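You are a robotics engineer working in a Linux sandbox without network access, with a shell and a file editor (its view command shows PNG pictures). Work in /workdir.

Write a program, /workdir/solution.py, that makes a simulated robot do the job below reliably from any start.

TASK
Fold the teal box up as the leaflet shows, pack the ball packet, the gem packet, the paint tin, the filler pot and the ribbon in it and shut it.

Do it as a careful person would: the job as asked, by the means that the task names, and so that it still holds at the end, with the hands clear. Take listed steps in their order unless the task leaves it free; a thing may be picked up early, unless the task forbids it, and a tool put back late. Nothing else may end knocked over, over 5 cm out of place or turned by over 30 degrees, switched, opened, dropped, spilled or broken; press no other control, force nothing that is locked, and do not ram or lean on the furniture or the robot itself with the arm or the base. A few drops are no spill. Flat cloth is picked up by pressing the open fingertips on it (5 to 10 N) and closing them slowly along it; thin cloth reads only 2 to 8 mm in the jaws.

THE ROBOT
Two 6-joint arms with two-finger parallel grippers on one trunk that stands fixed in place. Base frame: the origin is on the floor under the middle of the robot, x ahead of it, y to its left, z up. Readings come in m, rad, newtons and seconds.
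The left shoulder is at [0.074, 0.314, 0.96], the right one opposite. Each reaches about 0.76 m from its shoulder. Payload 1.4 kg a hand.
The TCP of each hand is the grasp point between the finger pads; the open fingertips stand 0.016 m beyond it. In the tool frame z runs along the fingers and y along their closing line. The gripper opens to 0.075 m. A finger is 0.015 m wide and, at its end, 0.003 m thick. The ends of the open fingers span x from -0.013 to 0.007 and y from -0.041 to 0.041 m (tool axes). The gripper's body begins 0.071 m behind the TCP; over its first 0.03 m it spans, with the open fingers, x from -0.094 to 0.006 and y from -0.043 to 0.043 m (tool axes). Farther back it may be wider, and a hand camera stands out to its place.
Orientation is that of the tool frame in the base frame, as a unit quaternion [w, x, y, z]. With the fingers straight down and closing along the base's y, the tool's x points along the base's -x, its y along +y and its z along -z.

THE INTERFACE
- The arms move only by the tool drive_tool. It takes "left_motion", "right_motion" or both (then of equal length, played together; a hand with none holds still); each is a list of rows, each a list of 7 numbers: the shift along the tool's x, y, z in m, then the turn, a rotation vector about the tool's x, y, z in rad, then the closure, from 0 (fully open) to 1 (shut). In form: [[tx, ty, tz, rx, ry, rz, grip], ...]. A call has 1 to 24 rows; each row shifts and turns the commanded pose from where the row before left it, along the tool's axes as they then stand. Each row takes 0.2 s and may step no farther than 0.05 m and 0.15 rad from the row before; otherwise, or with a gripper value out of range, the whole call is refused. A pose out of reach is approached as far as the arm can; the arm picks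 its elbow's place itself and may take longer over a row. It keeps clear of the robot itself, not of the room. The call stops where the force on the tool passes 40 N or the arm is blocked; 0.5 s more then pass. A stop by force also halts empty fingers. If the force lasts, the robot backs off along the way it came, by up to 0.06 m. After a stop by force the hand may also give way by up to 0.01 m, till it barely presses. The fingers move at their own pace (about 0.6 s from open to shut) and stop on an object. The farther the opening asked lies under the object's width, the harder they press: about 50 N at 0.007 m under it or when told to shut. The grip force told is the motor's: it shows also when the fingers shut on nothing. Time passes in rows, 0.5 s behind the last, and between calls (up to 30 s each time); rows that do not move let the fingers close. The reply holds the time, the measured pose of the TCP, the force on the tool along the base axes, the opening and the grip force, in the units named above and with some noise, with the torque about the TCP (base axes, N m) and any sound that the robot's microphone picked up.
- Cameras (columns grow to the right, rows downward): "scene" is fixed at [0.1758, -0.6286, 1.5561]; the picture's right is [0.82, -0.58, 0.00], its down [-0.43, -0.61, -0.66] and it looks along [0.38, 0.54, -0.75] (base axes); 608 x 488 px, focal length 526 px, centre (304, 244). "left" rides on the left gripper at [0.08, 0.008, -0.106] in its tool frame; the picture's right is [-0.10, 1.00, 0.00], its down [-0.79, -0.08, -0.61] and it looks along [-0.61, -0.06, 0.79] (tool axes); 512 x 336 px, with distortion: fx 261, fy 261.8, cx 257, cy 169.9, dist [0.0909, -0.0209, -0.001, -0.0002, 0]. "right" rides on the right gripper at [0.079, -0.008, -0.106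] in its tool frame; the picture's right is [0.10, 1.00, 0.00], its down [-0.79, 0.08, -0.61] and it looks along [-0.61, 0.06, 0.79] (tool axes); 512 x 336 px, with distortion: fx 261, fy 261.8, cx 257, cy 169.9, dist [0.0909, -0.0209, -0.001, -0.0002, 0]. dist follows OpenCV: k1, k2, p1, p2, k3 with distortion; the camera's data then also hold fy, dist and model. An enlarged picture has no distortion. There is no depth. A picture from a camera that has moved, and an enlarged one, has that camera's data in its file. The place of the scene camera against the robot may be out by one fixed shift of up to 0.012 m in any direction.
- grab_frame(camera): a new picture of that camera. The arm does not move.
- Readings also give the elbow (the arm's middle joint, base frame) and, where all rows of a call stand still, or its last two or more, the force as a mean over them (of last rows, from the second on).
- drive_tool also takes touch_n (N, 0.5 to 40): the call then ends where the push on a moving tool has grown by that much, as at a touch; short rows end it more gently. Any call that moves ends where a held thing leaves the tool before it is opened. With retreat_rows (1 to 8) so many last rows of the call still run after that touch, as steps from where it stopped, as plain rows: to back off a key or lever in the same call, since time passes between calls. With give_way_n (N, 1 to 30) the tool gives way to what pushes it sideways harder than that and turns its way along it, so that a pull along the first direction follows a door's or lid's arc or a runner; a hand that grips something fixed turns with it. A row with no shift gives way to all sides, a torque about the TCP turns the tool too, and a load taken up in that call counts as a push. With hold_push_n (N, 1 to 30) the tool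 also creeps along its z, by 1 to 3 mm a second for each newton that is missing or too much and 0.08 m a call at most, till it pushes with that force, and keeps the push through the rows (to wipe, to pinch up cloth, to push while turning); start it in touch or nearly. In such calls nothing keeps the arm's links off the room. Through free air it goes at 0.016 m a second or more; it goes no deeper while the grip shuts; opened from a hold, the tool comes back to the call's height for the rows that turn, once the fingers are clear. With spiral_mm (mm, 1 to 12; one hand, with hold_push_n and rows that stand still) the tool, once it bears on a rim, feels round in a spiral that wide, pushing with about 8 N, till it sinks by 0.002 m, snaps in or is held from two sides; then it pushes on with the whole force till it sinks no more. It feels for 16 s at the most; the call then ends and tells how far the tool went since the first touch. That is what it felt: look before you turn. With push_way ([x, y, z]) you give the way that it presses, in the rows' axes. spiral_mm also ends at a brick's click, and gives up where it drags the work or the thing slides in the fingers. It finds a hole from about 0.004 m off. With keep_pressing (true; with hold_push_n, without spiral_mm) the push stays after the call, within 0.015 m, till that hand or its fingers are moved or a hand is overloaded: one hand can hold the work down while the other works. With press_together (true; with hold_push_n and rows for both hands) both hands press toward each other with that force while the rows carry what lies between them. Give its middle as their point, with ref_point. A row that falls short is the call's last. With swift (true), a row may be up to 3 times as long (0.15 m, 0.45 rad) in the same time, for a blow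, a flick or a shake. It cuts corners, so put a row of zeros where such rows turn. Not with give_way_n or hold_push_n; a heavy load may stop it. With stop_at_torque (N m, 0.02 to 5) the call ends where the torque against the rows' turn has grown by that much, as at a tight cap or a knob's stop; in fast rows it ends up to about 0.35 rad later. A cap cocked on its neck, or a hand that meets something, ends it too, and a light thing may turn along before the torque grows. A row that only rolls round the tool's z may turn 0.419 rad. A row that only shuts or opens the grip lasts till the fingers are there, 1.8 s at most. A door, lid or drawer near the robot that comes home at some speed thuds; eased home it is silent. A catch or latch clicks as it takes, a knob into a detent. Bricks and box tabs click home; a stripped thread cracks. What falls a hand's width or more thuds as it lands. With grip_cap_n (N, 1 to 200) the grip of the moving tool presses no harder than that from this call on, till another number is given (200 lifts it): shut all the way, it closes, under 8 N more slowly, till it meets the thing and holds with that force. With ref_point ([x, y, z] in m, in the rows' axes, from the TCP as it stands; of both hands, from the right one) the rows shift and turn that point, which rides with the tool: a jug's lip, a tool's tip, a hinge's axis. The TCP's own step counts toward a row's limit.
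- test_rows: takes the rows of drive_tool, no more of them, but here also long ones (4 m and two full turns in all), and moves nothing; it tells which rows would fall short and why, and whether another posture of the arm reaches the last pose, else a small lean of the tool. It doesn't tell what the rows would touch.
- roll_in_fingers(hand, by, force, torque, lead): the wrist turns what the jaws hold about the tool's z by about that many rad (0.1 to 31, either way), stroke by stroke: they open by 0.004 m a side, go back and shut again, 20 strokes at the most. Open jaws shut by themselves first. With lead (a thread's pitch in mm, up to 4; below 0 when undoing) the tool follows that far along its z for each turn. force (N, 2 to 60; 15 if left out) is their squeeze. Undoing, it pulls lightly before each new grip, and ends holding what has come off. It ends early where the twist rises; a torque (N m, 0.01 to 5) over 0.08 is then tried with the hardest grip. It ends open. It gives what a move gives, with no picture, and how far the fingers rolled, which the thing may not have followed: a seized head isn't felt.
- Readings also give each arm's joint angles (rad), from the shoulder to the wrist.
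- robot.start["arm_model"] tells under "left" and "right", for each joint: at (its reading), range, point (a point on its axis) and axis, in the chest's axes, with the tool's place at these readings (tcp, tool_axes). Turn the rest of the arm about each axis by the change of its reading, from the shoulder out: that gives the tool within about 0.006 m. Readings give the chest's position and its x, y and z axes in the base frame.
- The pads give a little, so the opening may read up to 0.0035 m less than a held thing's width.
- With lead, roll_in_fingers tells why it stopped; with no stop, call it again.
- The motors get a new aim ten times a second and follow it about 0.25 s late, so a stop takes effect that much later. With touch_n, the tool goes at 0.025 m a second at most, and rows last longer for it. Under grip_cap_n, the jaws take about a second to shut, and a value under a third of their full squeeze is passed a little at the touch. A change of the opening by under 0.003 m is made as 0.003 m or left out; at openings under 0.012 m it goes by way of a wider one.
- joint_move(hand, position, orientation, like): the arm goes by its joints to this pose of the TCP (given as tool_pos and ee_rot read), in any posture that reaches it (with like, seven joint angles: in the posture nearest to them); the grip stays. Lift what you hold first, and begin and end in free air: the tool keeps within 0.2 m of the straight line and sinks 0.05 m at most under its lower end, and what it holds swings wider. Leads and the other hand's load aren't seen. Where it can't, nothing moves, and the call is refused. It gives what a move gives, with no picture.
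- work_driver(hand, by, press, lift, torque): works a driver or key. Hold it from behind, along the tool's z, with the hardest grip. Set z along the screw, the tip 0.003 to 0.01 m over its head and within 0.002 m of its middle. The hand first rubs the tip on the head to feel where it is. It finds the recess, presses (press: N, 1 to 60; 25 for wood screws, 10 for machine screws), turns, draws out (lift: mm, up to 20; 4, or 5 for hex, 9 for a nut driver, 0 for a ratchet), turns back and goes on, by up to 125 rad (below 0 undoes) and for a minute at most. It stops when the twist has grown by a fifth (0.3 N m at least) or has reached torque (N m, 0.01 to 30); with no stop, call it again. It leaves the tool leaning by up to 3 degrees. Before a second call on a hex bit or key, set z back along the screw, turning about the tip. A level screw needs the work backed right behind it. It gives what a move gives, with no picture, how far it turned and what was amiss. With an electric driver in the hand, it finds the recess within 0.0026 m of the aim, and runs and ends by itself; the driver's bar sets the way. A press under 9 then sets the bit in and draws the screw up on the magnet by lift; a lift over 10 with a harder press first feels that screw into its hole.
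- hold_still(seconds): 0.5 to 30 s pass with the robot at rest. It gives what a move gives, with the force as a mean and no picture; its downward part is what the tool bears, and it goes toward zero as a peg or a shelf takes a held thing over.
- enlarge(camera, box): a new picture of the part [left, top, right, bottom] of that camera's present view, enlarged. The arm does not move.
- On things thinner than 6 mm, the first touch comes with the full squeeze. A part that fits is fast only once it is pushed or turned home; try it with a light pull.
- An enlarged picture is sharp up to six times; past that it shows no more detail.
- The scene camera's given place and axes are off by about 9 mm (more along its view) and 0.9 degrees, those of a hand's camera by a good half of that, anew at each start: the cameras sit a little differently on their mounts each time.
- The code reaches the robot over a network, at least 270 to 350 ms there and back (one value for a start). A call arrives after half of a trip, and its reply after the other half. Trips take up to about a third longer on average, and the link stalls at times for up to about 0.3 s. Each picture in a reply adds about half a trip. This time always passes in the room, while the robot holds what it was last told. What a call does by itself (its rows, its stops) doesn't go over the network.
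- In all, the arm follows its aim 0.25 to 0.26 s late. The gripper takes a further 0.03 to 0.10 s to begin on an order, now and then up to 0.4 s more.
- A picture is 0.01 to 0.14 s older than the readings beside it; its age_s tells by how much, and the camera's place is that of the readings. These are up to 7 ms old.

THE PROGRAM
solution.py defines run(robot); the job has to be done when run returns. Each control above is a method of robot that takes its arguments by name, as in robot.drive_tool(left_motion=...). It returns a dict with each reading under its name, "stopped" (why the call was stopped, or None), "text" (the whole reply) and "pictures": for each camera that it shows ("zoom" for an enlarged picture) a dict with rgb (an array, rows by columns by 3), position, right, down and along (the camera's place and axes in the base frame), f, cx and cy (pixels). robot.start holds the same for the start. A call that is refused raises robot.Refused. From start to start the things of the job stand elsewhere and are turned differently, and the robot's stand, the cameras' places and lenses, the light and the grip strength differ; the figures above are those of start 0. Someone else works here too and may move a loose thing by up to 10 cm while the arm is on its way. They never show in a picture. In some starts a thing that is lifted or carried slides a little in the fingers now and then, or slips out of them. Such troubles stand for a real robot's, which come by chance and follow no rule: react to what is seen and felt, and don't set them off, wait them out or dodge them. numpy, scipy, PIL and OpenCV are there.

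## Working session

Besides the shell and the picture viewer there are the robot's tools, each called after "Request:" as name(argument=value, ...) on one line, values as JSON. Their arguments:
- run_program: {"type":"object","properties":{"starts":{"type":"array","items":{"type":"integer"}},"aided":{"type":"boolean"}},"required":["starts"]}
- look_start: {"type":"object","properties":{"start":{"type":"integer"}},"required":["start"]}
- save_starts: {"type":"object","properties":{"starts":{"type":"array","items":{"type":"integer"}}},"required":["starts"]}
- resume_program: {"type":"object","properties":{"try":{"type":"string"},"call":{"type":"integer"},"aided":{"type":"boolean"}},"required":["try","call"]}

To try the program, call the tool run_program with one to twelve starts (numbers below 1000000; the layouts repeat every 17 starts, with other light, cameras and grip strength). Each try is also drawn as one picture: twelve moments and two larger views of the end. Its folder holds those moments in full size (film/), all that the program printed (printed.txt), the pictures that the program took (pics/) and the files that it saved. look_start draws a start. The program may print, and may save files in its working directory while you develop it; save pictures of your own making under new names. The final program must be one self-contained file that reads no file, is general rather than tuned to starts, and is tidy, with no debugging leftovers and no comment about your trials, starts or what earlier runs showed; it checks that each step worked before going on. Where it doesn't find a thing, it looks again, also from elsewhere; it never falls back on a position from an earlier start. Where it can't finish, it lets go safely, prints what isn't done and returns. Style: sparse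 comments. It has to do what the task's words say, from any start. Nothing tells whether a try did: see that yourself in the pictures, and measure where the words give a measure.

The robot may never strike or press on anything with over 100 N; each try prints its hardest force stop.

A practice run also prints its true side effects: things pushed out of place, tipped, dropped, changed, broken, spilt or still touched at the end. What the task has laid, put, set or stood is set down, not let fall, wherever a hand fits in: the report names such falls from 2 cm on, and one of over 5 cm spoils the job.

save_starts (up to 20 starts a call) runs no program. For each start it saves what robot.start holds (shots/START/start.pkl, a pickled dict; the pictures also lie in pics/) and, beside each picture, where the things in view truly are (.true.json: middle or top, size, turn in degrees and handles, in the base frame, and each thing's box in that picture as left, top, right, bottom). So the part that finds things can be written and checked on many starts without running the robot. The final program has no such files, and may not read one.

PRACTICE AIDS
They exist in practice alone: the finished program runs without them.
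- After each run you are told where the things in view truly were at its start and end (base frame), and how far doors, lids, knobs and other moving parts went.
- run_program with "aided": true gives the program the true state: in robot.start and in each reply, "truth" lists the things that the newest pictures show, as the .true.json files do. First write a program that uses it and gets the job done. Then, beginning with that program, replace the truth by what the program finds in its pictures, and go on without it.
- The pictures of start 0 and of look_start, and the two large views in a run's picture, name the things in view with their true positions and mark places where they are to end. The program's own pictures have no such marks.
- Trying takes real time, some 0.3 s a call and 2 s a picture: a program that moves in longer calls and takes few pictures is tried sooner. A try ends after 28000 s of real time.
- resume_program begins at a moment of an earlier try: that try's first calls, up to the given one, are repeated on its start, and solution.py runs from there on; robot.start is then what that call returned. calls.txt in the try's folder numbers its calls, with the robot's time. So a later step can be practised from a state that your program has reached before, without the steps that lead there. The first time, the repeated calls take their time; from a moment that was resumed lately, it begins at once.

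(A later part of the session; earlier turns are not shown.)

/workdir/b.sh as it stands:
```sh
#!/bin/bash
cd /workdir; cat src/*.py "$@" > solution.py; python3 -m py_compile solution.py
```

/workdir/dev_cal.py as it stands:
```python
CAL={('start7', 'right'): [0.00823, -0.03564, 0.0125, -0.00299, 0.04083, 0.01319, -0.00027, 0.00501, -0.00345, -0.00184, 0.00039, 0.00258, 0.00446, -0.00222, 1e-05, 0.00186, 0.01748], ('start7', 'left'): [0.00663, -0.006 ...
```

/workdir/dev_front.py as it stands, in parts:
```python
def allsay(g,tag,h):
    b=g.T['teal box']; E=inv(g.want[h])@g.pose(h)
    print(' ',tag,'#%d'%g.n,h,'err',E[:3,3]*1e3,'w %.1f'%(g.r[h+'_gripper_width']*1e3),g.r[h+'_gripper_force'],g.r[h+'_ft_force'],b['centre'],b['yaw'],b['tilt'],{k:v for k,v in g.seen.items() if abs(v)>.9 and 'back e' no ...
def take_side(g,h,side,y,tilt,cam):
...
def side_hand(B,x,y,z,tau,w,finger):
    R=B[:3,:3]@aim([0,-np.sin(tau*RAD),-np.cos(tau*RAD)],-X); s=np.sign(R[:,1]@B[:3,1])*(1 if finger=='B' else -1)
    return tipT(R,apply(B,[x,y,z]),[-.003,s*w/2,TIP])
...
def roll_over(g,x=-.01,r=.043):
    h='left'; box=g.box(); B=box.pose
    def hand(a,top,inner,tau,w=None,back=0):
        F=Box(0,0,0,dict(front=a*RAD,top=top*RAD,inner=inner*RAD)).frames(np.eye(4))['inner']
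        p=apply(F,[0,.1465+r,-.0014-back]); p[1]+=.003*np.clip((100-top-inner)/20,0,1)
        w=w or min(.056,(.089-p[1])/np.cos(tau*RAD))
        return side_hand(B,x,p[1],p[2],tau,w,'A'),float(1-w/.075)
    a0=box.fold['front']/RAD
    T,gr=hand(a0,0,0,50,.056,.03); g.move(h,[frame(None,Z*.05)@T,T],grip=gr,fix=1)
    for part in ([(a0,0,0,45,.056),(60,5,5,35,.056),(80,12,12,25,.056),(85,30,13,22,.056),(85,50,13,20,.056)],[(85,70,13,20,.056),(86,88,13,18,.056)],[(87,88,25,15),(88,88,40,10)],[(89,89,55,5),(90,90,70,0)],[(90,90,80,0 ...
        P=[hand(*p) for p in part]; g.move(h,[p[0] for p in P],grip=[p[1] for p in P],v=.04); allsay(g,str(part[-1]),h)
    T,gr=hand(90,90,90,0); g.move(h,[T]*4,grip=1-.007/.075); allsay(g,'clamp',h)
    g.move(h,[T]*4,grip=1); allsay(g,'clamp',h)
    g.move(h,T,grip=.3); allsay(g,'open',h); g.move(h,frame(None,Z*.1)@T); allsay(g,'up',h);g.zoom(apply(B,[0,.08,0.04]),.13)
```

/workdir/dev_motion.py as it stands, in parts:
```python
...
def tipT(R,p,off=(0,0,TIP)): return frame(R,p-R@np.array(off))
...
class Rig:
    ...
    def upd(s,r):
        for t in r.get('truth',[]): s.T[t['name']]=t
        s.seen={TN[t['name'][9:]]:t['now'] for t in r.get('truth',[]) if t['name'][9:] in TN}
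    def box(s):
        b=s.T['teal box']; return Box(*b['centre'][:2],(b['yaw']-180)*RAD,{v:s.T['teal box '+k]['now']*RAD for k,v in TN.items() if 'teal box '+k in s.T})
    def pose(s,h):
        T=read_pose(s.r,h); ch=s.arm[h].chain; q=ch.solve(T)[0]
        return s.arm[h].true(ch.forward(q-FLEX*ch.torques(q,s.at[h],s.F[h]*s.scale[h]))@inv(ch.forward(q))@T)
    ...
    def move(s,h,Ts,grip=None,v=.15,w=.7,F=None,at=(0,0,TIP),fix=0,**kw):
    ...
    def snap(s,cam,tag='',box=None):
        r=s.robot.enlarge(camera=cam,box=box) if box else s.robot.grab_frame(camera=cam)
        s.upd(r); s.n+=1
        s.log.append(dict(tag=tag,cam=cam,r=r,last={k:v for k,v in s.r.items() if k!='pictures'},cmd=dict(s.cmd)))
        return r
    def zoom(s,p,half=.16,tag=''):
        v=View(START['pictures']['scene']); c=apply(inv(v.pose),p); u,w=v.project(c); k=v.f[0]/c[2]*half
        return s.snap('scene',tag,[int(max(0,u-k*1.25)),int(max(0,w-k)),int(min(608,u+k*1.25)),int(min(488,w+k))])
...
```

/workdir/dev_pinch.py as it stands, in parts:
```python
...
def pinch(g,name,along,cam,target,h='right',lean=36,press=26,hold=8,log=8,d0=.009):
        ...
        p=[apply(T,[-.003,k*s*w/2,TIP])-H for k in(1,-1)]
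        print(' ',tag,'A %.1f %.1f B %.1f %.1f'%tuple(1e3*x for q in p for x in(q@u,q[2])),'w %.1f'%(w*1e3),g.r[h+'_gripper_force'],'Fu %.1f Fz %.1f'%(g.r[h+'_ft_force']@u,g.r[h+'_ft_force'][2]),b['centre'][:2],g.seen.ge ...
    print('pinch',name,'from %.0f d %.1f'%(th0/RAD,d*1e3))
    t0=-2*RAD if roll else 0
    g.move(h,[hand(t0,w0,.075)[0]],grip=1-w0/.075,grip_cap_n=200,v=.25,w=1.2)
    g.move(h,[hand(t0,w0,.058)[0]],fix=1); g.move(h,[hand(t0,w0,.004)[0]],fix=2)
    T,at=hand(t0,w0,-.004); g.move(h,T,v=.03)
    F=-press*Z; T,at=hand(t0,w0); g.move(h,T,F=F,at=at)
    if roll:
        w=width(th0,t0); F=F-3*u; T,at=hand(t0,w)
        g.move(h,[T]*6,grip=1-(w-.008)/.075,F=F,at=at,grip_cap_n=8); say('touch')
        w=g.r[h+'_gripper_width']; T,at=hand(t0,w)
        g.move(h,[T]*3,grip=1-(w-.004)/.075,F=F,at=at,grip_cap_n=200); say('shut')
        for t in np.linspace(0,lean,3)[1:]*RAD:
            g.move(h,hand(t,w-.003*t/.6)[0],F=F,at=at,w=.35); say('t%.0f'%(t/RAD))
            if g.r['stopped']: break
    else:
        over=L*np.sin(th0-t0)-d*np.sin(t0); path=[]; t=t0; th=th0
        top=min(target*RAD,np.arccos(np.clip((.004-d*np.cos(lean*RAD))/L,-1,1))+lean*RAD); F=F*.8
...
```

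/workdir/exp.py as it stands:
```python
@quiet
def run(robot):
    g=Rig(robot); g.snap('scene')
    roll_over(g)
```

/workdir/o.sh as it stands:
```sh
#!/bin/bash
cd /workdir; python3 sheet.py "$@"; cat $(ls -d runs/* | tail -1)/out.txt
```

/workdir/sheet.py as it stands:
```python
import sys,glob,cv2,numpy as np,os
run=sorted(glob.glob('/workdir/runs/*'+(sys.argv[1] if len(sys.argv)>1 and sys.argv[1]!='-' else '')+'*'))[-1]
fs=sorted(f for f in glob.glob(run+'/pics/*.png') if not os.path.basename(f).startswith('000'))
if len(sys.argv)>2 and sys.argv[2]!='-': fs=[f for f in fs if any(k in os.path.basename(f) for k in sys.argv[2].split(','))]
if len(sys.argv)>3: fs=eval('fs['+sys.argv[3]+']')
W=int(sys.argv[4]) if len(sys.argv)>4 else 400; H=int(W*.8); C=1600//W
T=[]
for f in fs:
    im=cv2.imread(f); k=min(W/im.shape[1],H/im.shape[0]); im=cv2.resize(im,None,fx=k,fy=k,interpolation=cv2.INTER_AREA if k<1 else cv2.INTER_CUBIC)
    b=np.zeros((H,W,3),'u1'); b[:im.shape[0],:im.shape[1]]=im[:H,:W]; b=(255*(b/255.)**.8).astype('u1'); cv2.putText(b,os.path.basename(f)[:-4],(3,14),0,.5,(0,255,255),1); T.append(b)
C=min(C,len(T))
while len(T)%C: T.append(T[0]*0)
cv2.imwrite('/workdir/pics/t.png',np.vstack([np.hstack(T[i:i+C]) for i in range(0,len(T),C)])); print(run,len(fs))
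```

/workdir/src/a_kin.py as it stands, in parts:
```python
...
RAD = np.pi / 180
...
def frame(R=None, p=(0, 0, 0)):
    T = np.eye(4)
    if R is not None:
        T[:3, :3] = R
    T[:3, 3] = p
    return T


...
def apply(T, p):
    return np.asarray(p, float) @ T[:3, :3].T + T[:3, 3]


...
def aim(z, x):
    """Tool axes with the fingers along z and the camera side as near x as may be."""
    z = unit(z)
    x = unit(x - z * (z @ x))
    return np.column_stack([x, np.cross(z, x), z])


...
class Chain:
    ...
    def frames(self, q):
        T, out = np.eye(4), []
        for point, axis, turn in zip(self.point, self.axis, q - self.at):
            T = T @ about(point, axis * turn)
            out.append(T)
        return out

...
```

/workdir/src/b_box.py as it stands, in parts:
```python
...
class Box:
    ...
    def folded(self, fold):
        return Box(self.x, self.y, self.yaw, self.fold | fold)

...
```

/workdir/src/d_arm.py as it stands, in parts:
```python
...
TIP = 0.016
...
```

```bash
cd /workdir; python3 - <<'E'
s=open('dev_front.py').read()
s=s[:s.index("    for part in ([(a0,0,0,45")]+'''    for part,F in (([(a0,0,0,45,.056),(60,5,5,35,.056),(80,12,12,25,.056),(85,30,13,22,.056),(85,50,13,20,.056)],2),([(85,70,13,20,.056),(86,88,13,18,.056)],4),([(87,88,25,15),(88,88,40,10)],7)):
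        P=[hand(*p) for p in part]; g.move(h,[p[0] for p in P],grip=[p[1] for p in P],v=.04,F=-F*Z); allsay(g,str(part[-1]),h)
    def down(z,w,tau=0,y=.088): return side_hand(B,x,y,z,tau,w,'B')
    g.move(h,down(.02,.04,5),grip=1-.04/.075,F=-7*Z,v=.03); allsay(g,'z20',h)
    g.move(h,down(.008,.034),grip=1-.034/.075,F=-4*Z,v=.03,fix=2); allsay(g,'z8',h)
    for w in(.026,.02,.014,.009,.005):
        g.move(h,[down(.008,w)]*2,grip=1-w/.075,v=.03); allsay(g,'w%d'%(w*1e3),h)
    g.move(h,down(.004,.009),v=.03,F=-20*Z); allsay(g,'push',h)
    T=down(.008,.009)
    g.move(h,[T]*4,grip=1); allsay(g,'clamp',h)
    g.move(h,T,grip=.3); allsay(g,'open',h); g.move(h,frame(None,Z*.1)@T); allsay(g,'up',h);g.zoom(apply(B,[0,.08,0.04]),.13)
'''
open('dev_front.py','w').write(s)
E
./b.sh dev_cal.py dev_start.py dev_motion.py dev_pinch.py dev_ear.py dev_front.py exp.py
```

```text
(no output)
```

Request:
resume_program(try="038_start7", call=398, aided=true)

```text
start 7: the program ran to its end; ended at 838 s after 20 calls; force stops 0; side effects: kit box right side is still touched; picture: runs/040_start7/film.png
truly, at the start (base frame, m): teal box middle [0.4, -0.177, 0.741], turned 173.0 degrees; ball packet middle [0.422, 0.274, 0.758], turned 70.0 degrees; teal box inside top [0.4, -0.179, 0.743], turned 173.0 degrees; gem packet middle [0.511, 0.283, 0.757], turned 70.0 degrees; paint tin middle [0.561, 0.179, 0.758], turned 70.0 degrees; filler pot middle [0.589, 0.254, 0.758], turned 70.0 degrees; ribbon middle [0.483, 0.208, 0.757], turned 70.0 degrees; teal box right front ear middle [0.306, -0.053, 0.741], turned to -0.0 degrees (shut 90.0, open 0.0); teal box right side middle [0.292, -0.165, 0.741], turned to -0.0 degrees (shut 90.0, open 0.0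); teal box front wall middle [0.413, -0.065, 0.741], turned to -0.0 degrees (shut 90.0, open 0.0); teal box wall top middle [0.417, -0.035, 0.741], turned to -0.0 degrees (shut 90.0, open 0.0); teal box inner wall middle [0.42, -0.006, 0.741], turned to -0.0 degrees (shut 90.0, open 0.0); supplies board middle [0.486, 0.25, 0.758], turned 70.0 degrees; teal box right back ear middle [0.279, -0.276, 0.741], turned to 0.0 degrees (shut 90.0, open 0.0); teal box back wall middle [0.386, -0.29, 0.741], turned to -0.0 degrees (shut 90.0, open 0.0); teal box left front ear middle [0.52, -0.078, 0.741], turned to -0.0 degrees (shut 90.0, open 0.0)
truly, at the end (base frame, m): teal box middle [0.39, -0.093, 0.742], turned -173.0 degrees; ball packet middle [0.422, 0.274, 0.758], turned 70.0 degrees; teal box inside top [0.39, -0.095, 0.743], turned -173.0 degrees; gem packet middle [0.511, 0.283, 0.757], turned 70.0 degrees; paint tin middle [0.561, 0.179, 0.758], turned 70.0 degrees; filler pot middle [0.589, 0.254, 0.758], turned 70.0 degrees; ribbon middle [0.483, 0.208, 0.757], turned 70.0 degrees; teal box right side middle [0.309, -0.103, 0.768], turned to 89.8 degrees (shut 90.0, open 0.0); teal box right back ear middle [0.349, -0.183, 0.768], turned to 88.2 degrees (shut 90.0, open 0.0); teal box wall top middle [0.38, -0.01, 0.796], turned to 73.6 degrees (shut 90.0, open 0.0); teal box inner wall middle [0.38, -0.014, 0.77], turned to 105.3 degrees (shut 90.0, open 0.0); teal box front wall middle [0.379, -0.007, 0.768], turned to 89.7 degrees (shut 90.0, open 0.0); teal box right front ear middle [0.328, -0.017, 0.768], turned to 89.6 degrees (shut 90.0, open 0.0); teal box left front ear middle [0.432, -0.003, 0.769], turned to 89.6 degrees (shut 90.0, open 0.0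); teal box back wall middle [0.405, -0.205, 0.742], turned to 0.0 degrees (shut 90.0, open 0.0); teal box left back ear middle [0.453, -0.17, 0.769], turned to 88.4 degrees (shut 90.0, open 0.0)
truly, parts that move: teal box right front ear turns from 90 (shut) to 0 (open) degrees: -0 at the start, -0 to 105.3 on the way, 89.6 at the end; teal box right side turns from 90 (shut) to 0 (open) degrees: -0 at the start, -0 to 89.9 on the way, 89.8 at the end; teal box front wall turns from 90 (shut) to 0 (open) degrees: -0 at the start, -0 to 91.1 on the way, 89.7 at the end; teal box wall top turns from 90 (shut) to 0 (open) degrees: -0 at the start, -0 to 89.3 on the way, 73.6 at the end; teal box inner wall turns from 90 (shut) to 0 (open) degrees: -0 at the start, -0 to 106.8 on the way, 105.3 at the end; teal box right back ear turns from 90 (shut) to 0 (open) degrees: 0 at the start, 0 to 88.3 on the way, 88.2 at the end; teal box back wall turns from 90 (shut) to 0 (open) degrees: -0 at the start, -0.6 to 2 on the way, 0 at the end; teal box left front ear turns from 90 (shut) to 0 (open) degrees: -0 at the start, -0 to 111.8 on the way, 89.6 at the end
```

```bash
cd /workdir; ./o.sh - zoom
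```

```text
/workdir/runs/040_start7 1
  (85, 50, 13, 20, 0.056) #4 left err [ 2.3 12.5 -0.4] w 55.4 0.1 [-4.8, 6.2, 3.3] [0.391, -0.091, 0.742] -173.0 0 {'top': 36.3, 'inner': 13.3, 'near': 89.4, 'front': 90.6, 'near front ear': 92.3, 'far front ear': 97.9, 'far': 76.6}
  (86, 88, 13, 18, 0.056) #5 left err [ 1.8  8.9 -5.7] w 55.7 0.1 [-2.1, 4.1, 6.6] [0.391, -0.091, 0.742] -173.0 0 {'top': 82.8, 'inner': 12.4, 'front': 91.0, 'near': 89.4, 'near front ear': 105.3, 'far front ear': 111.8, 'far': 90.1}
  (88, 88, 40, 10) #6 left err [  1.4  -0.6 -17.1] w 44.0 0.1 [0.0, 1.8, 13.0] [0.391, -0.092, 0.742] -173.0 0 {'top': 76.8, 'inner': 26.3, 'front': 91.1, 'near': 89.8, 'near front ear': 104.5, 'far front ear': 111.0, 'far': 91.5}
  z20 #7 left err [  1.5  -1.5 -21.6] w 40.0 0.6 [-4.2, 5.5, 14.8] [0.39, -0.092, 0.742] -173.0 0 {'top': 75.7, 'inner': 29.2, 'front': 90.9, 'near': 89.9, 'near front ear': 104.0, 'far front ear': 110.4, 'far': 91.5}
  z8 #10 left err [-0.5  0.4  7. ] w 34.2 1.1 [2.4, -1.3, 8.8] [0.391, -0.092, 0.742] -173.0 0 {'inner': 62.2, 'front': 88.4, 'top': 89.1, 'near front ear': 89.5, 'near': 89.6, 'far front ear': 89.5, 'far': 89.1}
  ! stopped in row 2 (left hand): the held thing left the tool; the commanded pose is now the measured one
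  w26 #11 left err [0. 0. 0.] w 25.8 0.6 [-1.1, -0.5, 0.7] [0.391, -0.093, 0.742] -173.0 0 {'inner': 87.7, 'front': 88.6, 'top': 75.7, 'near front ear': 89.5, 'near': 89.7, 'far front ear': 89.5, 'far': 88.2}
  w20 #12 left err [-1.2  0.8  5.5] w 20.2 1.4 [2.9, -2.8, -0.6] [0.391, -0.093, 0.742] -173.0 0 {'inner': 91.2, 'front': 88.9, 'top': 77.0, 'near front ear': 89.5, 'near': 89.8, 'far front ear': 89.6, 'far': 88.3}
  w14 #13 left err [-0.8  1.6  5.3] w 14.0 0.4 [1.3, -2.0, 0.2] [0.391, -0.093, 0.742] -173.0 0 {'front': 89.7, 'inner': 106.7, 'top': 69.8, 'near front ear': 89.6, 'near': 89.8, 'far front ear': 89.7, 'far': 88.2}
  ! stopped in row 2 (left hand): the held thing left the tool; the commanded pose is now the measured one
  w9 #14 left err [0. 0. 0.] w 10.1 2.2 [-1.8, 0.5, 0.7] [0.391, -0.093, 0.742] -173.0 0 {'front': 89.8, 'inner': 106.0, 'top': 73.1, 'near front ear': 89.6, 'near': 89.8, 'far front ear': 89.6, 'far': 88.5}
  w5 #15 left err [-0.3 -0.6  4.4] w 8.7 37.1 [1.6, -3.3, -0.6] [0.39, -0.093, 0.742] -173.0 0 {'front': 89.9, 'inner': 106.8, 'top': 73.5, 'near front ear': 89.6, 'near': 89.9, 'far front ear': 89.6, 'far': 88.5}
  push #16 left err [ 0.4 -1.4  0.2] w 8.7 36.5 [0.9, -0.4, 18.5] [0.39, -0.093, 0.742] -173.0 0 {'front': 90.0, 'inner': 106.5, 'top': 73.8, 'near front ear': 89.6, 'near': 89.8, 'far front ear': 89.6, 'far': 88.5}
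  clamp #17 left err [0.1 1.  4.9] w 8.7 36.4 [1.5, -1.7, -0.7] [0.39, -0.093, 0.742] -173.0 0 {'front': 89.9, 'inner': 106.5, 'top': 73.7, 'near front ear': 89.6, 'near': 89.9, 'far front ear': 89.6, 'far': 88.5}
  open #18 left err [1.5 1.  3.4] w 52.6 0.1 [2.1, -1.0, -1.0] [0.39, -0.093, 0.742] -173.0 0 {'front': 89.7, 'inner': 105.3, 'top': 73.6, 'near front ear': 89.6, 'near': 89.8, 'far front ear': 89.6, 'far': 88.5}
  up #19 left err [1.1 1.4 3.5] w 52.6 0.0 [-1.8, 0.7, -1.8] [0.39, -0.093, 0.742] -173.0 0 {'near': 89.8, 'top': 73.6, 'inner': 105.3, 'front': 89.7, 'near front ear': 89.6, 'far front ear': 89.6, 'far': 88.5}
```

```bash
cd /workdir
cat > exp.py <<'E'
@quiet
def run(robot):
    g=Rig(robot); g.snap('scene'); h='left'; B=g.box().pose
    R=B[:3,:3]@aim(-Z,-Y*.0-X)
    def T(z): return tipT(R,apply(B,[-.01,.081,z]),[-.003,0,TIP])
    g.move(h,T(.08),grip=1); g.move(h,T(.062),fix=2); g.move(h,T(.052),v=.03); allsay(g,'on',h)
    for f in (5,10,20,30):
        g.move(h,[T(.055)]*2,F=-f*Z); allsay(g,'f%d'%f,h)
    g.move(h,T(.055)); g.move(h,T(.12)); allsay(g,'up',h)
    h='right'; P=g.pose(h); g.move(h,P,grip=.6); g.move(h,P@frame(None,[0,0,-.07]))
    g.move('left',frame(aim(-Z,-X),[.35,.2,.9]))
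    g.move(h,frame(aim(B[:3,:3]@[0,.2,-1],-B[:3,1]),apply(B,[0,-.02,.085]))); g.snap('right'); g.snap('right',box=[130,30,380,230]); allsay(g,'end',h)
E
./b.sh dev_cal.py dev_start.py dev_motion.py dev_pinch.py dev_ear.py dev_front.py exp.py; tail -1 runs/040_start7/calls.txt
```

```text
418 837.5 s enlarge
```

Request:
resume_program(try="040_start7", call=418, aided=true)

```text
start 7: the program ran to its end; ended at 863 s after 18 calls; force stops 0; side effects: none; picture: runs/041_start7/film.png
truly, at the start (base frame, m): teal box middle [0.4, -0.177, 0.741], turned 173.0 degrees; ball packet middle [0.422, 0.274, 0.758], turned 70.0 degrees; teal box inside top [0.4, -0.179, 0.743], turned 173.0 degrees; gem packet middle [0.511, 0.283, 0.757], turned 70.0 degrees; paint tin middle [0.561, 0.179, 0.758], turned 70.0 degrees; filler pot middle [0.589, 0.254, 0.758], turned 70.0 degrees; ribbon middle [0.483, 0.208, 0.757], turned 70.0 degrees; teal box right front ear middle [0.306, -0.053, 0.741], turned to -0.0 degrees (shut 90.0, open 0.0); teal box right side middle [0.292, -0.165, 0.741], turned to -0.0 degrees (shut 90.0, open 0.0); teal box front wall middle [0.413, -0.065, 0.741], turned to -0.0 degrees (shut 90.0, open 0.0); teal box wall top middle [0.417, -0.035, 0.741], turned to -0.0 degrees (shut 90.0, open 0.0); teal box inner wall middle [0.42, -0.006, 0.741], turned to -0.0 degrees (shut 90.0, open 0.0); supplies board middle [0.486, 0.25, 0.758], turned 70.0 degrees; teal box right back ear middle [0.279, -0.276, 0.741], turned to 0.0 degrees (shut 90.0, open 0.0); teal box back wall middle [0.386, -0.29, 0.741], turned to -0.0 degrees (shut 90.0, open 0.0); teal box left front ear middle [0.52, -0.078, 0.741], turned to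 -0.0 degrees (shut 90.0, open 0.0)
truly, at the end (base frame, m): teal box middle [0.388, -0.086, 0.742], turned -172.0 degrees; ball packet middle [0.422, 0.274, 0.758], turned 70.0 degrees; teal box inside top [0.388, -0.088, 0.743], turned -172.0 degrees; gem packet middle [0.511, 0.283, 0.757], turned 70.0 degrees; paint tin middle [0.561, 0.179, 0.758], turned 70.0 degrees; filler pot middle [0.589, 0.254, 0.758], turned 70.0 degrees; ribbon middle [0.483, 0.208, 0.757], turned 70.0 degrees; teal box left back ear middle [0.453, -0.162, 0.769], turned to 88.3 degrees (shut 90.0, open 0.0); teal box right back ear middle [0.349, -0.177, 0.768], turned to 88.1 degrees (shut 90.0, open 0.0); teal box left side middle [0.469, -0.074, 0.768], turned to 88.7 degrees (shut 90.0, open 0.0); teal box right side middle [0.307, -0.098, 0.768], turned to 89.5 degrees (shut 90.0, open 0.0); teal box wall top middle [0.376, -0.004, 0.795], turned to 81.1 degrees (shut 90.0, open 0.0); teal box back wall middle [0.405, -0.198, 0.742], turned to -0.2 degrees (shut 90.0, open 0.0); teal box inner wall middle [0.376, -0.008, 0.769], turned to 98.0 degrees (shut 90.0, open 0.0); teal box front wall middle [0.375, -0.001, 0.768], turned to 89.5 degrees (shut 90.0, open 0.0); teal box left front ear middle [0.428, 0.004, 0.769], turned to 89.7 degrees (shut 90.0, open 0.0)
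truly, parts that move: teal box right front ear turns from 90 (shut) to 0 (open) degrees: -0 at the start, -0 to 105.3 on the way, 89.6 at the end; teal box right side turns from 90 (shut) to 0 (open) degrees: -0 at the start, -0 to 89.9 on the way, 89.5 at the end; teal box front wall turns from 90 (shut) to 0 (open) degrees: -0 at the start, -0 to 91.1 on the way, 89.5 at the end; teal box wall top turns from 90 (shut) to 0 (open) degrees: -0 at the start, -0 to 89.3 on the way, 81.1 at the end; teal box inner wall turns from 90 (shut) to 0 (open) degrees: -0 at the start, -0 to 106.8 on the way, 98 at the end; teal box right back ear turns from 90 (shut) to 0 (open) degrees: 0 at the start, 0 to 88.3 on the way, 88.1 at the end; teal box back wall turns from 90 (shut) to 0 (open) degrees: -0 at the start, -0.7 to 2 on the way, -0.2 at the end; teal box left front ear turns from 90 (shut) to 0 (open) degrees: -0 at the start, -0 to 111.8 on the way, 89.7 at the end
```

```bash
cd /workdir; ./o.sh - right,zoom -2: 800
```

```text
/workdir/runs/041_start7 2
  on #6 left err [ 0.1 -1.5 -2.5] w 0.0 39.5 [0.7, -0.1, 1.7] [0.39, -0.093, 0.742] -173.0 0 {'top': 74.4, 'inner': 104.5, 'near': 89.8, 'front': 89.7, 'near front ear': 89.6, 'far front ear': 89.6, 'far': 88.5}
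  f5 #7 left err [-0.1 -1.5  0.6] w 0.0 39.1 [-1.1, 1.3, 3.8] [0.39, -0.093, 0.742] -173.0 0 {'top': 77.9, 'inner': 101.1, 'front': 89.6, 'near': 89.8, 'near front ear': 89.6, 'far front ear': 89.6, 'far': 88.6}
  ! heard: click, click
  f10 #8 left err [-1.5 -2.5 17. ] w 0.0 39.3 [1.2, -2.0, 3.3] [0.39, -0.092, 0.742] -172.0 0 {'top': 81.1, 'inner': 98.0, 'front': 89.5, 'near': 89.7, 'near front ear': 89.6, 'far front ear': 89.6, 'far': 88.7}
  f20 #9 left err [-0.5 -3.6 37.4] w 0.0 39.3 [-0.5, -3.9, 7.1] [0.388, -0.087, 0.742] -171.0 0 {'inner': 98.0, 'front': 89.5, 'top': 81.1, 'near front ear': 89.6, 'near': 89.6, 'far front ear': 89.7, 'far': 88.7}
  f30 #10 left err [-0.  -4.1 43.8] w 0.0 39.0 [-0.5, -5.3, 6.7] [0.388, -0.085, 0.742] -171.0 0 {'inner': 98.0, 'front': 89.5, 'top': 81.1, 'near front ear': 89.6, 'near': 89.5, 'far front ear': 89.7, 'far': 88.7}
  up #12 left err [ 0.9 -1.2  9. ] w 0.0 39.0 [-2.1, 0.7, -2.2] [0.388, -0.086, 0.742] -171.0 0 {'near': 89.5, 'top': 81.1, 'inner': 98.0, 'front': 89.5, 'near front ear': 89.6, 'far front ear': 89.7, 'far': 88.7}
  end #18 right err [-0.7  0.2 -1. ] w 30.2 0.2 [-6.0, -3.0, -0.2] [0.388, -0.086, 0.742] -172.0 0 {'far': 88.7, 'near': 89.5, 'top': 81.1, 'inner': 98.0, 'front': 89.5, 'far front ear': 89.7, 'near front ear': 89.6}
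```

View /workdir/pics/t.png

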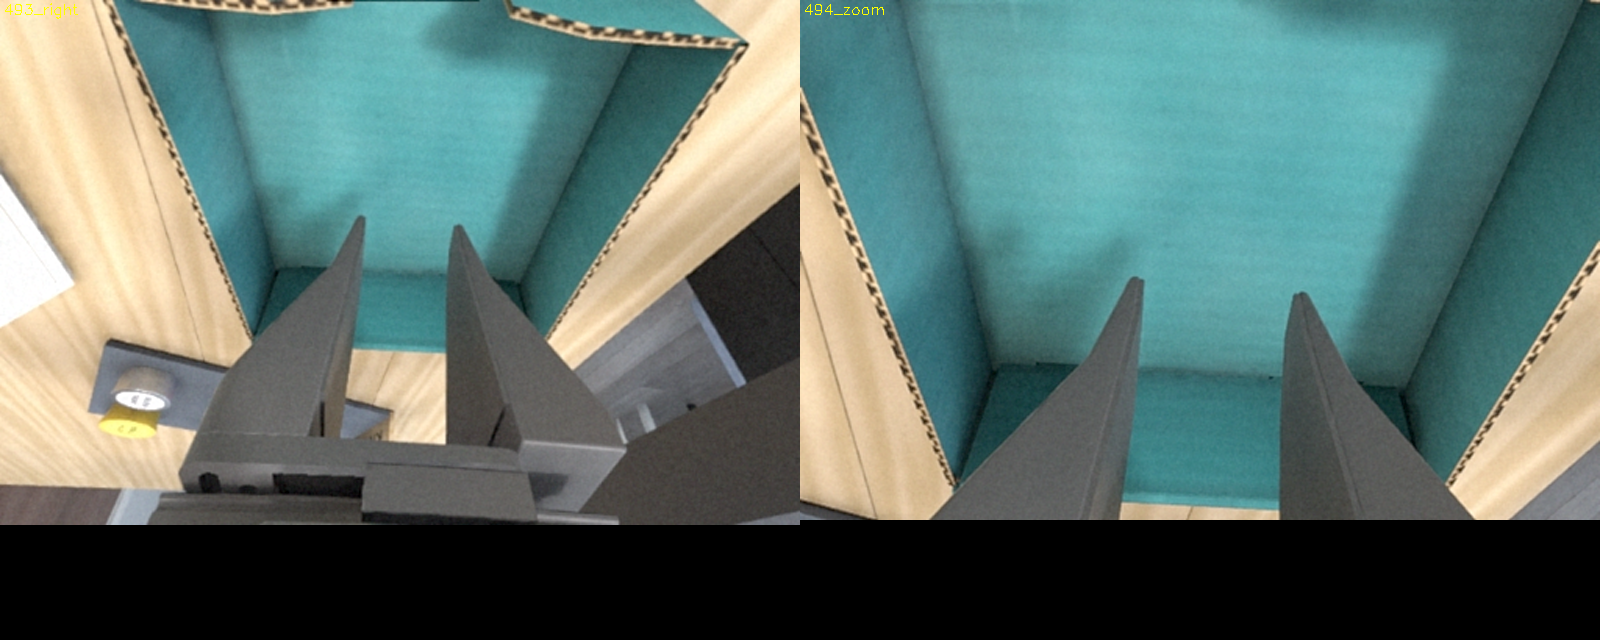

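```bash
cd /workdir
cat > exp.py <<'E'
@quiet
def run(robot):
    g=Rig(robot); g.snap('scene'); h='right'
    g.move(h,frame(aim(-Z,-X),[.36,-.1,.9])); g.move(h,frame(aim(-Z,-X),[.3,-.45,.95])); g.snap('right'); g.snap('scene')
    g.r=robot.hold_still(seconds=.5); g.upd(g.r); print(g.seen)
    for name,al,cam in(('flap',0,-X),('far wing',-.235,-Y),('near wing',-.235,-Y)):
      for i in range(6):
        if pinch(g,name,al,cam,158,hold=6)>84: break
E
sed -i "s/if roll:$/if roll:/; s/; say('touch')//" dev_pinch.py
./b.sh dev_cal.py dev_start.py dev_motion.py dev_pinch.py dev_ear.py dev_front.py exp.py; tail -1 runs/041_start7/calls.txt
```

```text
436 862.9 s enlarge
```

Request:
resume_program(try="041_start7", call=436, aided=true)

```text
start 7: the program ran to its end; ended at 1391 s after 280 calls; force stops 0; side effects: none; picture: runs/042_start7/film.png
truly, at the start (base frame, m): teal box middle [0.4, -0.177, 0.741], turned 173.0 degrees; ball packet middle [0.422, 0.274, 0.758], turned 70.0 degrees; teal box inside top [0.4, -0.179, 0.743], turned 173.0 degrees; gem packet middle [0.511, 0.283, 0.757], turned 70.0 degrees; paint tin middle [0.561, 0.179, 0.758], turned 70.0 degrees; filler pot middle [0.589, 0.254, 0.758], turned 70.0 degrees; ribbon middle [0.483, 0.208, 0.757], turned 70.0 degrees; teal box right front ear middle [0.306, -0.053, 0.741], turned to -0.0 degrees (shut 90.0, open 0.0); teal box right side middle [0.292, -0.165, 0.741], turned to -0.0 degrees (shut 90.0, open 0.0); teal box front wall middle [0.413, -0.065, 0.741], turned to -0.0 degrees (shut 90.0, open 0.0); teal box wall top middle [0.417, -0.035, 0.741], turned to -0.0 degrees (shut 90.0, open 0.0); teal box inner wall middle [0.42, -0.006, 0.741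], turned to -0.0 degrees (shut 90.0, open 0.0); supplies board middle [0.486, 0.25, 0.758], turned 70.0 degrees; teal box right back ear middle [0.279, -0.276, 0.741], turned to 0.0 degrees (shut 90.0, open 0.0); teal box back wall middle [0.386, -0.29, 0.741], turned to -0.0 degrees (shut 90.0, open 0.0); teal box left front ear middle [0.52, -0.078, 0.741], turned to -0.0 degrees (shut 90.0, open 0.0)
truly, at the end (base frame, m): teal box middle [0.37, -0.087, 0.742], turned -173.0 degrees; ball packet middle [0.422, 0.274, 0.758], turned 70.0 degrees; teal box inside top [0.37, -0.088, 0.743], turned -173.0 degrees; gem packet middle [0.511, 0.283, 0.757], turned 70.0 degrees; paint tin middle [0.561, 0.179, 0.758], turned 70.0 degrees; filler pot middle [0.589, 0.254, 0.758], turned 70.0 degrees; ribbon middle [0.483, 0.208, 0.757], turned 70.0 degrees; teal box right lid wing middle [0.318, -0.319, 0.762], turned to 85.7 degrees (shut 90.0, open 0.0); teal box lid flap middle [0.404, -0.386, 0.763], turned to 93.1 degrees (shut 90.0, open 0.0); teal box lid middle [0.395, -0.306, 0.741], turned to 0.0 degrees (shut 90.0, open 0.0); teal box right back ear middle [0.327, -0.176, 0.768], turned to 87.9 degrees (shut 90.0, open 0.0); teal box left lid wing middle [0.472, -0.301, 0.762], turned to 91.7 degrees (shut 90.0, open 0.0); teal box back wall middle [0.383, -0.199, 0.742], turned to -0.0 degrees (shut 90.0, open 0.0); supplies board middle [0.486, 0.25, 0.758], turned 70.0 degrees; teal box left back ear middle [0.432, -0.164, 0.769], turned to 88.2 degrees (shut 90.0, open 0.0); teal box wall top middle [0.36, -0.004, 0.795], turned to 81.1 degrees (shut 90.0, open 0.0)
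truly, parts that move: teal box right front ear turns from 90 (shut) to 0 (open) degrees: -0 at the start, -0 to 89.6 on the way, 89.6 at the end; teal box right side turns from 90 (shut) to 0 (open) degrees: -0 at the start, -0 to 89.8 on the way, 89.5 at the end; teal box front wall turns from 90 (shut) to 0 (open) degrees: -0 at the start, -0 to 89.7 on the way, 89.5 at the end; teal box wall top turns from 90 (shut) to 0 (open) degrees: -0 at the start, -0 to 81.1 on the way, 81.1 at the end; teal box inner wall turns from 90 (shut) to 0 (open) degrees: -0 at the start, -0 to 105.3 on the way, 98 at the end; teal box right back ear turns from 90 (shut) to 0 (open) degrees: 0 at the start, 0 to 88.2 on the way, 87.9 at the end; teal box back wall turns from 90 (shut) to 0 (open) degrees: -0 at the start, -0.7 to -0 on the way, -0 at the end; teal box left front ear turns from 90 (shut) to 0 (open) degrees: -0 at the start, -0 to 89.8 on the way, 89.8 at the end
```

```bash
cd /workdir; cat runs/042*/out.txt | sed 's/Fu [-0-9.]* //' | cut -c1-110
```

```text
{'top': 81.1, 'front': 89.5, 'inner': 98.0, 'far front ear': 89.7, 'near front ear': 89.6, 'near wing': 0.0, '
pinch flap from 0 d 9.0
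  shut A -9.9 2.5 B 43.0 0.7 w 52.9 21.0 Fz 27.3 [0.388, -0.086] 0.5 
  t18 A -9.2 3.5 B 39.9 18.9 w 51.5 14.4 Fz 25.6 [0.388, -0.086] 23.9 
  t36 A -8.9 5.0 B 31.4 33.4 w 49.3 3.4 Fz 23.5 [0.388, -0.086] 44.9 
  held A -9.0 5.0 B 29.5 32.9 w 47.6 0.0 Fz 23.3 [0.388, -0.086] 17.5 
  up #20 A -10.5 88.8 B 64.0 89.0 w 74.5 0.1 Fz -1.0 [0.388, -0.086] 17.5 
pinch flap from 18 d 9.0
  shut A -9.0 2.4 B 41.1 0.5 w 50.1 21.1 Fz 27.9 [0.388, -0.086] 18.0 
  t18 A -8.9 3.0 B 36.8 17.4 w 47.9 8.8 Fz 28.1 [0.388, -0.086] 42.2 
  t36 A -8.3 4.9 B 27.7 31.1 w 44.5 0.1 Fz 24.6 [0.388, -0.086] 23.1 
  held A -8.3 4.9 B 27.7 31.1 w 44.5 0.1 Fz 24.7 [0.388, -0.086] 23.1 
  up #36 A -10.5 85.1 B 64.5 85.5 w 75.0 0.1 Fz -0.6 [0.388, -0.086] 23.1 
pinch flap from 23 d 9.0
  shut A -7.5 3.3 B 40.3 1.5 w 47.9 13.2 Fz 27.7 [0.388, -0.086] 24.1 
  t18 A -8.7 3.2 B 35.0 16.2 w 45.6 0.6 Fz 25.6 [0.388, -0.086] 47.2 
  t36 A -8.4 5.0 B 28.0 30.6 w 44.5 0.1 Fz 22.4 [0.388, -0.086] 65.0 
  held A -8.4 5.1 B 28.0 30.7 w 44.5 0.1 Fz 23.7 [0.388, -0.086] 65.0 
  up #52 A -9.1 87.3 B 65.9 87.2 w 75.0 0.2 Fz 0.0 [0.388, -0.086] 35.8 
pinch flap from 36 d 35.4
  t12 th61 w63.4 A -34.8 3.3 B 26.6 15.9 w 62.7 0.0 Fz 22.7 [0.388, -0.086] 61.0 
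  t21 th86 w51.9 A -34.8 3.6 B 13.7 21.9 w 51.8 0.0 Fz 22.8 [0.388, -0.087] 83.7 
  t29 th110 w38.4 A -34.7 4.1 B -0.8 23.0 w 38.9 0.1 Fz 23.3 [0.388, -0.087] 106.8 
  t36 th134 w26.1 A -33.8 4.6 B -14.0 18.9 w 24.4 0.1 Fz 21.0 [0.388, -0.087] 132.7 
  t36 th158 w15.8 A -32.5 4.9 B -21.8 12.9 w 13.4 0.1 Fz 21.6 [0.388, -0.087] 156.9 
  t36 th158 w15.8 A -32.5 4.9 B -21.8 12.9 w 13.4 0.0 Fz 22.3 [0.388, -0.087] 156.9 
  held A -32.6 4.9 B -21.8 12.9 w 13.4 0.1 Fz 21.9 [0.388, -0.087] 156.9 
  up #71 A -36.5 83.2 B 38.5 83.5 w 75.0 0.0 Fz 1.0 [0.388, -0.087] 93.3 
pinch far wing from 0 d 9.0
  shut A -7.1 2.0 B 45.7 0.3 w 52.9 20.4 Fz 21.5 [0.388, -0.087] 0.6 
  t18 A -6.0 3.8 B 41.9 19.6 w 50.4 6.8 Fz 15.1 [0.388, -0.086] 24.4 
  t36 A -7.2 3.6 B 31.9 32.1 w 48.4 0.0 Fz 8.3 [0.388, -0.086] 6.4 
  held A -7.3 3.5 B 31.7 32.1 w 48.4 0.1 Fz 9.4 [0.388, -0.086] 6.4 
  up #87 A -8.0 86.2 B 67.0 86.6 w 75.0 0.1 Fz -1.1 [0.388, -0.087] 6.4 
pinch far wing from 6 d 9.0
  shut A -9.8 1.7 B 45.5 -0.4 w 55.4 21.2 Fz 23.0 [0.388, -0.087] 7.1 
  t18 A -8.6 3.5 B 41.1 19.2 w 52.1 3.1 Fz 16.5 [0.388, -0.087] 31.9 
  t36 A -9.1 3.5 B 32.2 33.5 w 51.0 0.0 Fz 11.7 [0.388, -0.087] 11.3 
  held A -9.1 3.4 B 32.1 33.4 w 51.0 0.0 Fz 11.2 [0.388, -0.087] 11.3 
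  up #102 A -11.3 83.8 B 63.7 83.7 w 75.0 0.0 Fz -0.5 [0.389, -0.087] 11.3 
pinch far wing from 11 d 9.0
  shut A -4.9 2.3 B 45.5 1.1 w 50.4 10.8 Fz 21.4 [0.389, -0.087] 12.8 
  t18 A -6.0 3.7 B 40.6 18.8 w 49.0 3.0 Fz 14.7 [0.389, -0.087] 35.9 
  t36 A -6.8 3.1 B 32.6 31.8 w 48.7 0.5 Fz 11.5 [0.389, -0.087] 46.8 
  held A -6.9 3.1 B 31.8 31.3 w 47.9 0.0 Fz 10.3 [0.389, -0.087] 18.8 
  up #118 A -9.2 84.5 B 65.8 84.7 w 75.0 0.0 Fz -0.5 [0.389, -0.087] 18.8 
pinch far wing from 19 d 9.0
  shut A -1.9 2.1 B 42.6 1.0 w 44.5 9.3 Fz 20.9 [0.388, -0.087] 20.2 
  t18 A -2.1 3.6 B 39.2 17.1 w 43.4 3.3 Fz 14.1 [0.388, -0.087] 41.8 
  t36 A -3.2 3.6 B 31.5 28.6 w 42.8 1.3 Fz 10.5 [0.388, -0.087] 58.0 
  held A -3.3 3.6 B 31.4 28.6 w 42.8 0.9 Fz 10.4 [0.388, -0.087] 58.0 
  up #134 A -7.5 85.8 B 67.5 85.9 w 75.0 0.0 Fz -1.4 [0.389, -0.087] 31.4 
pinch far wing from 31 d 30.8
  t12 th53 w65.5 A -32.0 2.2 B 32.9 14.8 w 66.1 0.0 Fz 21.2 [0.389, -0.087] 51.7 
  t24 th76 w56.9 A -28.3 3.5 B 23.6 26.5 w 56.8 0.1 Fz 17.3 [0.389, -0.087] 71.4 
  t32 th100 w43.7 A -22.0 3.4 B 13.5 26.3 w 42.3 0.0 Fz 11.2 [0.385, -0.085] 76.6 
  t36 th124 w26.8 A -18.5 10.3 B 2.4 26.7 w 26.6 18.6 Fz 18.4 [0.377, -0.085] 81.6 
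  t36 th148 w17.7 A -26.2 3.2 B -13.8 12.3 w 15.4 0.7 Fz 14.9 [0.37, -0.086] 106.1 
  t36 th153 w15.9 A -26.6 3.5 B -15.1 12.0 w 14.3 0.0 Fz 12.2 [0.37, -0.086] 108.3 
  held A -26.6 3.5 B -15.1 12.0 w 14.3 0.2 Fz 12.1 [0.37, -0.086] 108.3 
  up #151 A -32.5 82.6 B 42.5 82.0 w 75.0 0.0 Fz -0.8 [0.371, -0.087] 62.2 
pinch far wing from 62 d 44.0
  t8 th86 w54.2 A -45.8 2.4 B 6.8 8.8 w 52.9 0.0 Fz 22.2 [0.371, -0.087] 85.8 
  t16 th110 w42.3 A -47.4 2.0 B -5.7 12.9 w 43.1 5.0 Fz 20.1 [0.371, -0.087] 108.8 
  t24 th134 w34.1 A -45.7 3.2 B -14.2 17.0 w 34.4 2.6 Fz 18.2 [0.371, -0.087] 132.7 
  t32 th158 w20.5 A -41.4 3.2 B -25.8 13.1 w 18.5 1.1 Fz 13.1 [0.371, -0.086] 154.0 
  held A -41.4 3.1 B -25.8 13.0 w 18.5 0.2 Fz 12.8 [0.371, -0.086] 154.3 
  up #167 A -44.9 84.1 B 30.1 84.1 w 75.0 0.0 Fz 0.1 [0.371, -0.086] 91.7 
pinch near wing from 0 d 9.0
  shut A -7.4 -0.3 B 47.5 -1.5 w 54.9 20.6 Fz 26.8 [0.371, -0.086] 0.8 
  t18 A -9.2 2.4 B 38.5 17.5 w 50.1 0.0 Fz 27.3 [0.371, -0.086] 1.0 
  t36 A -9.5 2.6 B 31.0 31.6 w 49.8 0.0 Fz 19.8 [0.371, -0.086] 1.0 
  held A -9.5 2.7 B 31.0 31.7 w 49.8 0.1 Fz 19.2 [0.371, -0.086] 1.0 
  up #182 A -8.3 82.8 B 66.5 83.3 w 74.8 0.0 Fz -0.4 [0.37, -0.087] 1.0 
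pinch near wing from 1 d 9.0
  shut A -8.4 0.5 B 46.5 -1.1 w 54.9 21.5 Fz 25.5 [0.37, -0.087] 1.7 
  t18 A -9.4 2.4 B 41.6 18.4 w 53.5 13.0 Fz 26.4 [0.37, -0.087] 25.7 
  t36 A -9.2 2.7 B 31.7 32.1 w 50.4 0.0 Fz 18.7 [0.37, -0.087] 17.0 
  held A -9.3 2.7 B 31.6 32.1 w 50.4 0.1 Fz 19.3 [0.37, -0.087] 17.0 
  up #198 A -7.8 86.7 B 67.2 87.0 w 75.0 0.0 Fz -0.8 [0.37, -0.087] 17.0 
pinch near wing from 17 d 9.0
  shut A -7.5 1.7 B 44.2 0.3 w 51.8 19.5 Fz 24.8 [0.37, -0.087] 17.7 
  t18 A -7.7 2.5 B 39.2 17.7 w 49.3 8.3 Fz 26.0 [0.37, -0.087] 42.0 
  t36 A -7.5 2.8 B 30.3 30.7 w 47.0 0.2 Fz 18.5 [0.37, -0.087] 20.2 
  held A -7.6 2.8 B 30.2 30.7 w 47.0 0.0 Fz 18.4 [0.37, -0.087] 20.2 
  up #214 A -10.6 84.2 B 63.9 85.1 w 74.5 0.0 Fz -0.8 [0.37, -0.087] 20.2 
pinch near wing from 20 d 9.0
  shut A -6.6 2.2 B 43.0 0.7 w 49.6 11.9 Fz 23.1 [0.37, -0.087] 21.4 
  t18 A -6.4 2.8 B 38.6 17.1 w 47.3 0.3 Fz 24.0 [0.37, -0.087] 44.9 
  t36 A -6.8 3.0 B 31.6 30.2 w 47.0 0.1 Fz 16.5 [0.37, -0.087] 58.4 
  held A -6.8 3.1 B 31.4 30.1 w 46.8 0.1 Fz 17.3 [0.37, -0.087] 58.4 
  up #230 A -8.3 86.1 B 66.5 86.4 w 74.8 0.0 Fz 0.0 [0.37, -0.087] 31.6 
pinch near wing from 32 d 30.9
  t12 th54 w65.5 A -31.4 2.3 B 32.8 15.4 w 65.5 0.1 Fz 22.0 [0.37, -0.087] 53.6 
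  t24 th77 w56.7 A -29.7 2.7 B 21.2 25.3 w 55.7 0.0 Fz 20.0 [0.37, -0.087] 76.3 
  t32 th101 w43.5 A -28.2 2.8 B 6.5 25.0 w 41.2 0.1 Fz 20.2 [0.37, -0.087] 100.9 
  t36 th125 w26.6 A -27.6 3.0 B -7.8 17.7 w 24.6 0.0 Fz 21.1 [0.37, -0.087] 124.6 
  t36 th149 w17.6 A -24.6 3.0 B -11.4 13.0 w 16.5 0.0 Fz 20.7 [0.37, -0.087] 139.2 
  t36 th153 w15.9 A -24.0 3.0 B -13.3 11.2 w 13.4 0.0 Fz 20.5 [0.37, -0.087] 147.3 
  held A -24.0 3.0 B -13.3 11.2 w 13.4 0.1 Fz 21.4 [0.37, -0.087] 147.3 
  up #249 A -33.5 84.0 B 41.5 84.3 w 75.0 0.0 Fz 0.0 [0.37, -0.087] 85.7 
```

```bash
cd /workdir
cat > dev_lid.py <<'E'
def take_front(g,h,x,tilt,cam):
    B=g.box().pose; t=tilt*RAD
    T=B@tipT(aim([np.sin(t),0,-np.cos(t)],cam),np.array([x,.083,.03]),[-.003,0,TIP])
    g.move(h,T@frame(None,[0,0,-.07]),grip=.5,v=.25,w=1.2,grip_cap_n=200); g.move(h,T,fix=1); g.move(h,[T]*5,grip=1,grip_cap_n=25); allsay(g,'took front',h)
    return T
def raise_back(g):
    h='right'; box=g.box()
    G=tipT(aim(Y,-X),np.array([0,-.3024-.025,0]),[-.003,0,TIP])
    def hand(a,f): return box.folded(dict(back=a*RAD,flap=f*RAD)).frames()['flap']@G
    f=box.fold['flap']/RAD; T=hand(0,f)
    g.move(h,T@frame(None,[0,0,-.06]),grip=.6,v=.25,w=1.2); g.move(h,T,fix=1); g.move(h,T,grip=1)
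    g.move(h,[hand(a,f) for a in np.linspace(0,75,12)],v=.1); allsay(g,'back up',h); g.r=g.robot.hold_still(seconds=4)
    g.move(h,[hand(a,f) for a in np.linspace(75,35,6)],v=.1); T=hand(35,f)
    g.move(h,T,grip=.6); g.move(h,T@frame(None,[0,0,-.06])); g.move(h,frame(None,Z*.08)@g.want[h]); g.snap('scene'); allsay(g,'let go',h)
def shut(g,TL,l=.135):
    h='right'; box=g.box(); B=box.pose
    def hand(a,b,tau,off=0):
        F=box.folded(dict(back=a*RAD,lid=b*RAD)).frames()['lid']
        R=B[:3,:3]@aim([0,np.sin(tau*RAD),-np.cos(tau*RAD)],-X)
        return tipT(R,apply(F,[0,-.1397-l,-.003-off]),[-.003,0,TIP])
    a=box.fold['back']/RAD; T=hand(a,0,72,.012)
    g.move(h,[frame(None,Z*.1)@T@frame(None,[0,0,-.11]),T@frame(None,[0,0,-.11])],grip=1,v=.25,w=1.2); g.move(h,T,v=.08); allsay(g,'behind',h)
    for part in([(45,0,72),(60,0,68),(75,0,60),(90,0,55)],[(90,15,50),(90,30,40),(90,45,30),(90,60,25)]):
        g.move(h,[hand(*p) for p in part],v=.08); allsay(g,str(part[-1]),h); g.zoom(apply(B,[0,0,.08]),.18)
    g.move('left',TL,grip=.6); g.move('left',TL@frame(None,[0,0,-.08]));g.move('left',frame(None,[0,.12,.05])@g.want['left'])
    for part,F in(([(90,70,20),(90,78,15)],0),([(90,85,10),(90,90,10)],2),([(90,90,10)]*2,8),([(90,90,10)]*2,20)):
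        g.move(h,[hand(*p) for p in part],v=.04,F=-F*Z); allsay(g,str(part[-1]),h)
    g.r=g.robot.hold_still(seconds=8); g.zoom(apply(B,[0,0,.08]),.18)
    g.move(h,hand(90,90,10)); g.move(h,hand(90,90,10,.12)); g.move(h,frame(None,[-.05,0.1,0.05])@g.want[h]); g.zoom(apply(B,[0,0,.08]),.18); allsay(g,'off',h)
    g.r=g.robot.hold_still(seconds=20); g.zoom(apply(B,[0,0,.08]),.18); allsay(g,'later',h)
E
cat > exp.py <<'E'
@quiet
def run(robot):
    g=Rig(robot); g.snap('scene')
    TL=take_front(g,'left',-.045,35,-X); raise_back(g); shut(g,TL)
E
sed -i "s/and 'back e' not in k}/and 'front e' not in k and k not in ('near','far')}/" dev_front.py
./b.sh dev_cal.py dev_start.py dev_motion.py dev_front.py dev_lid.py exp.py; tail -1 runs/042_start7/calls.txt
```

```text
716 1390.4 s hold_still
```

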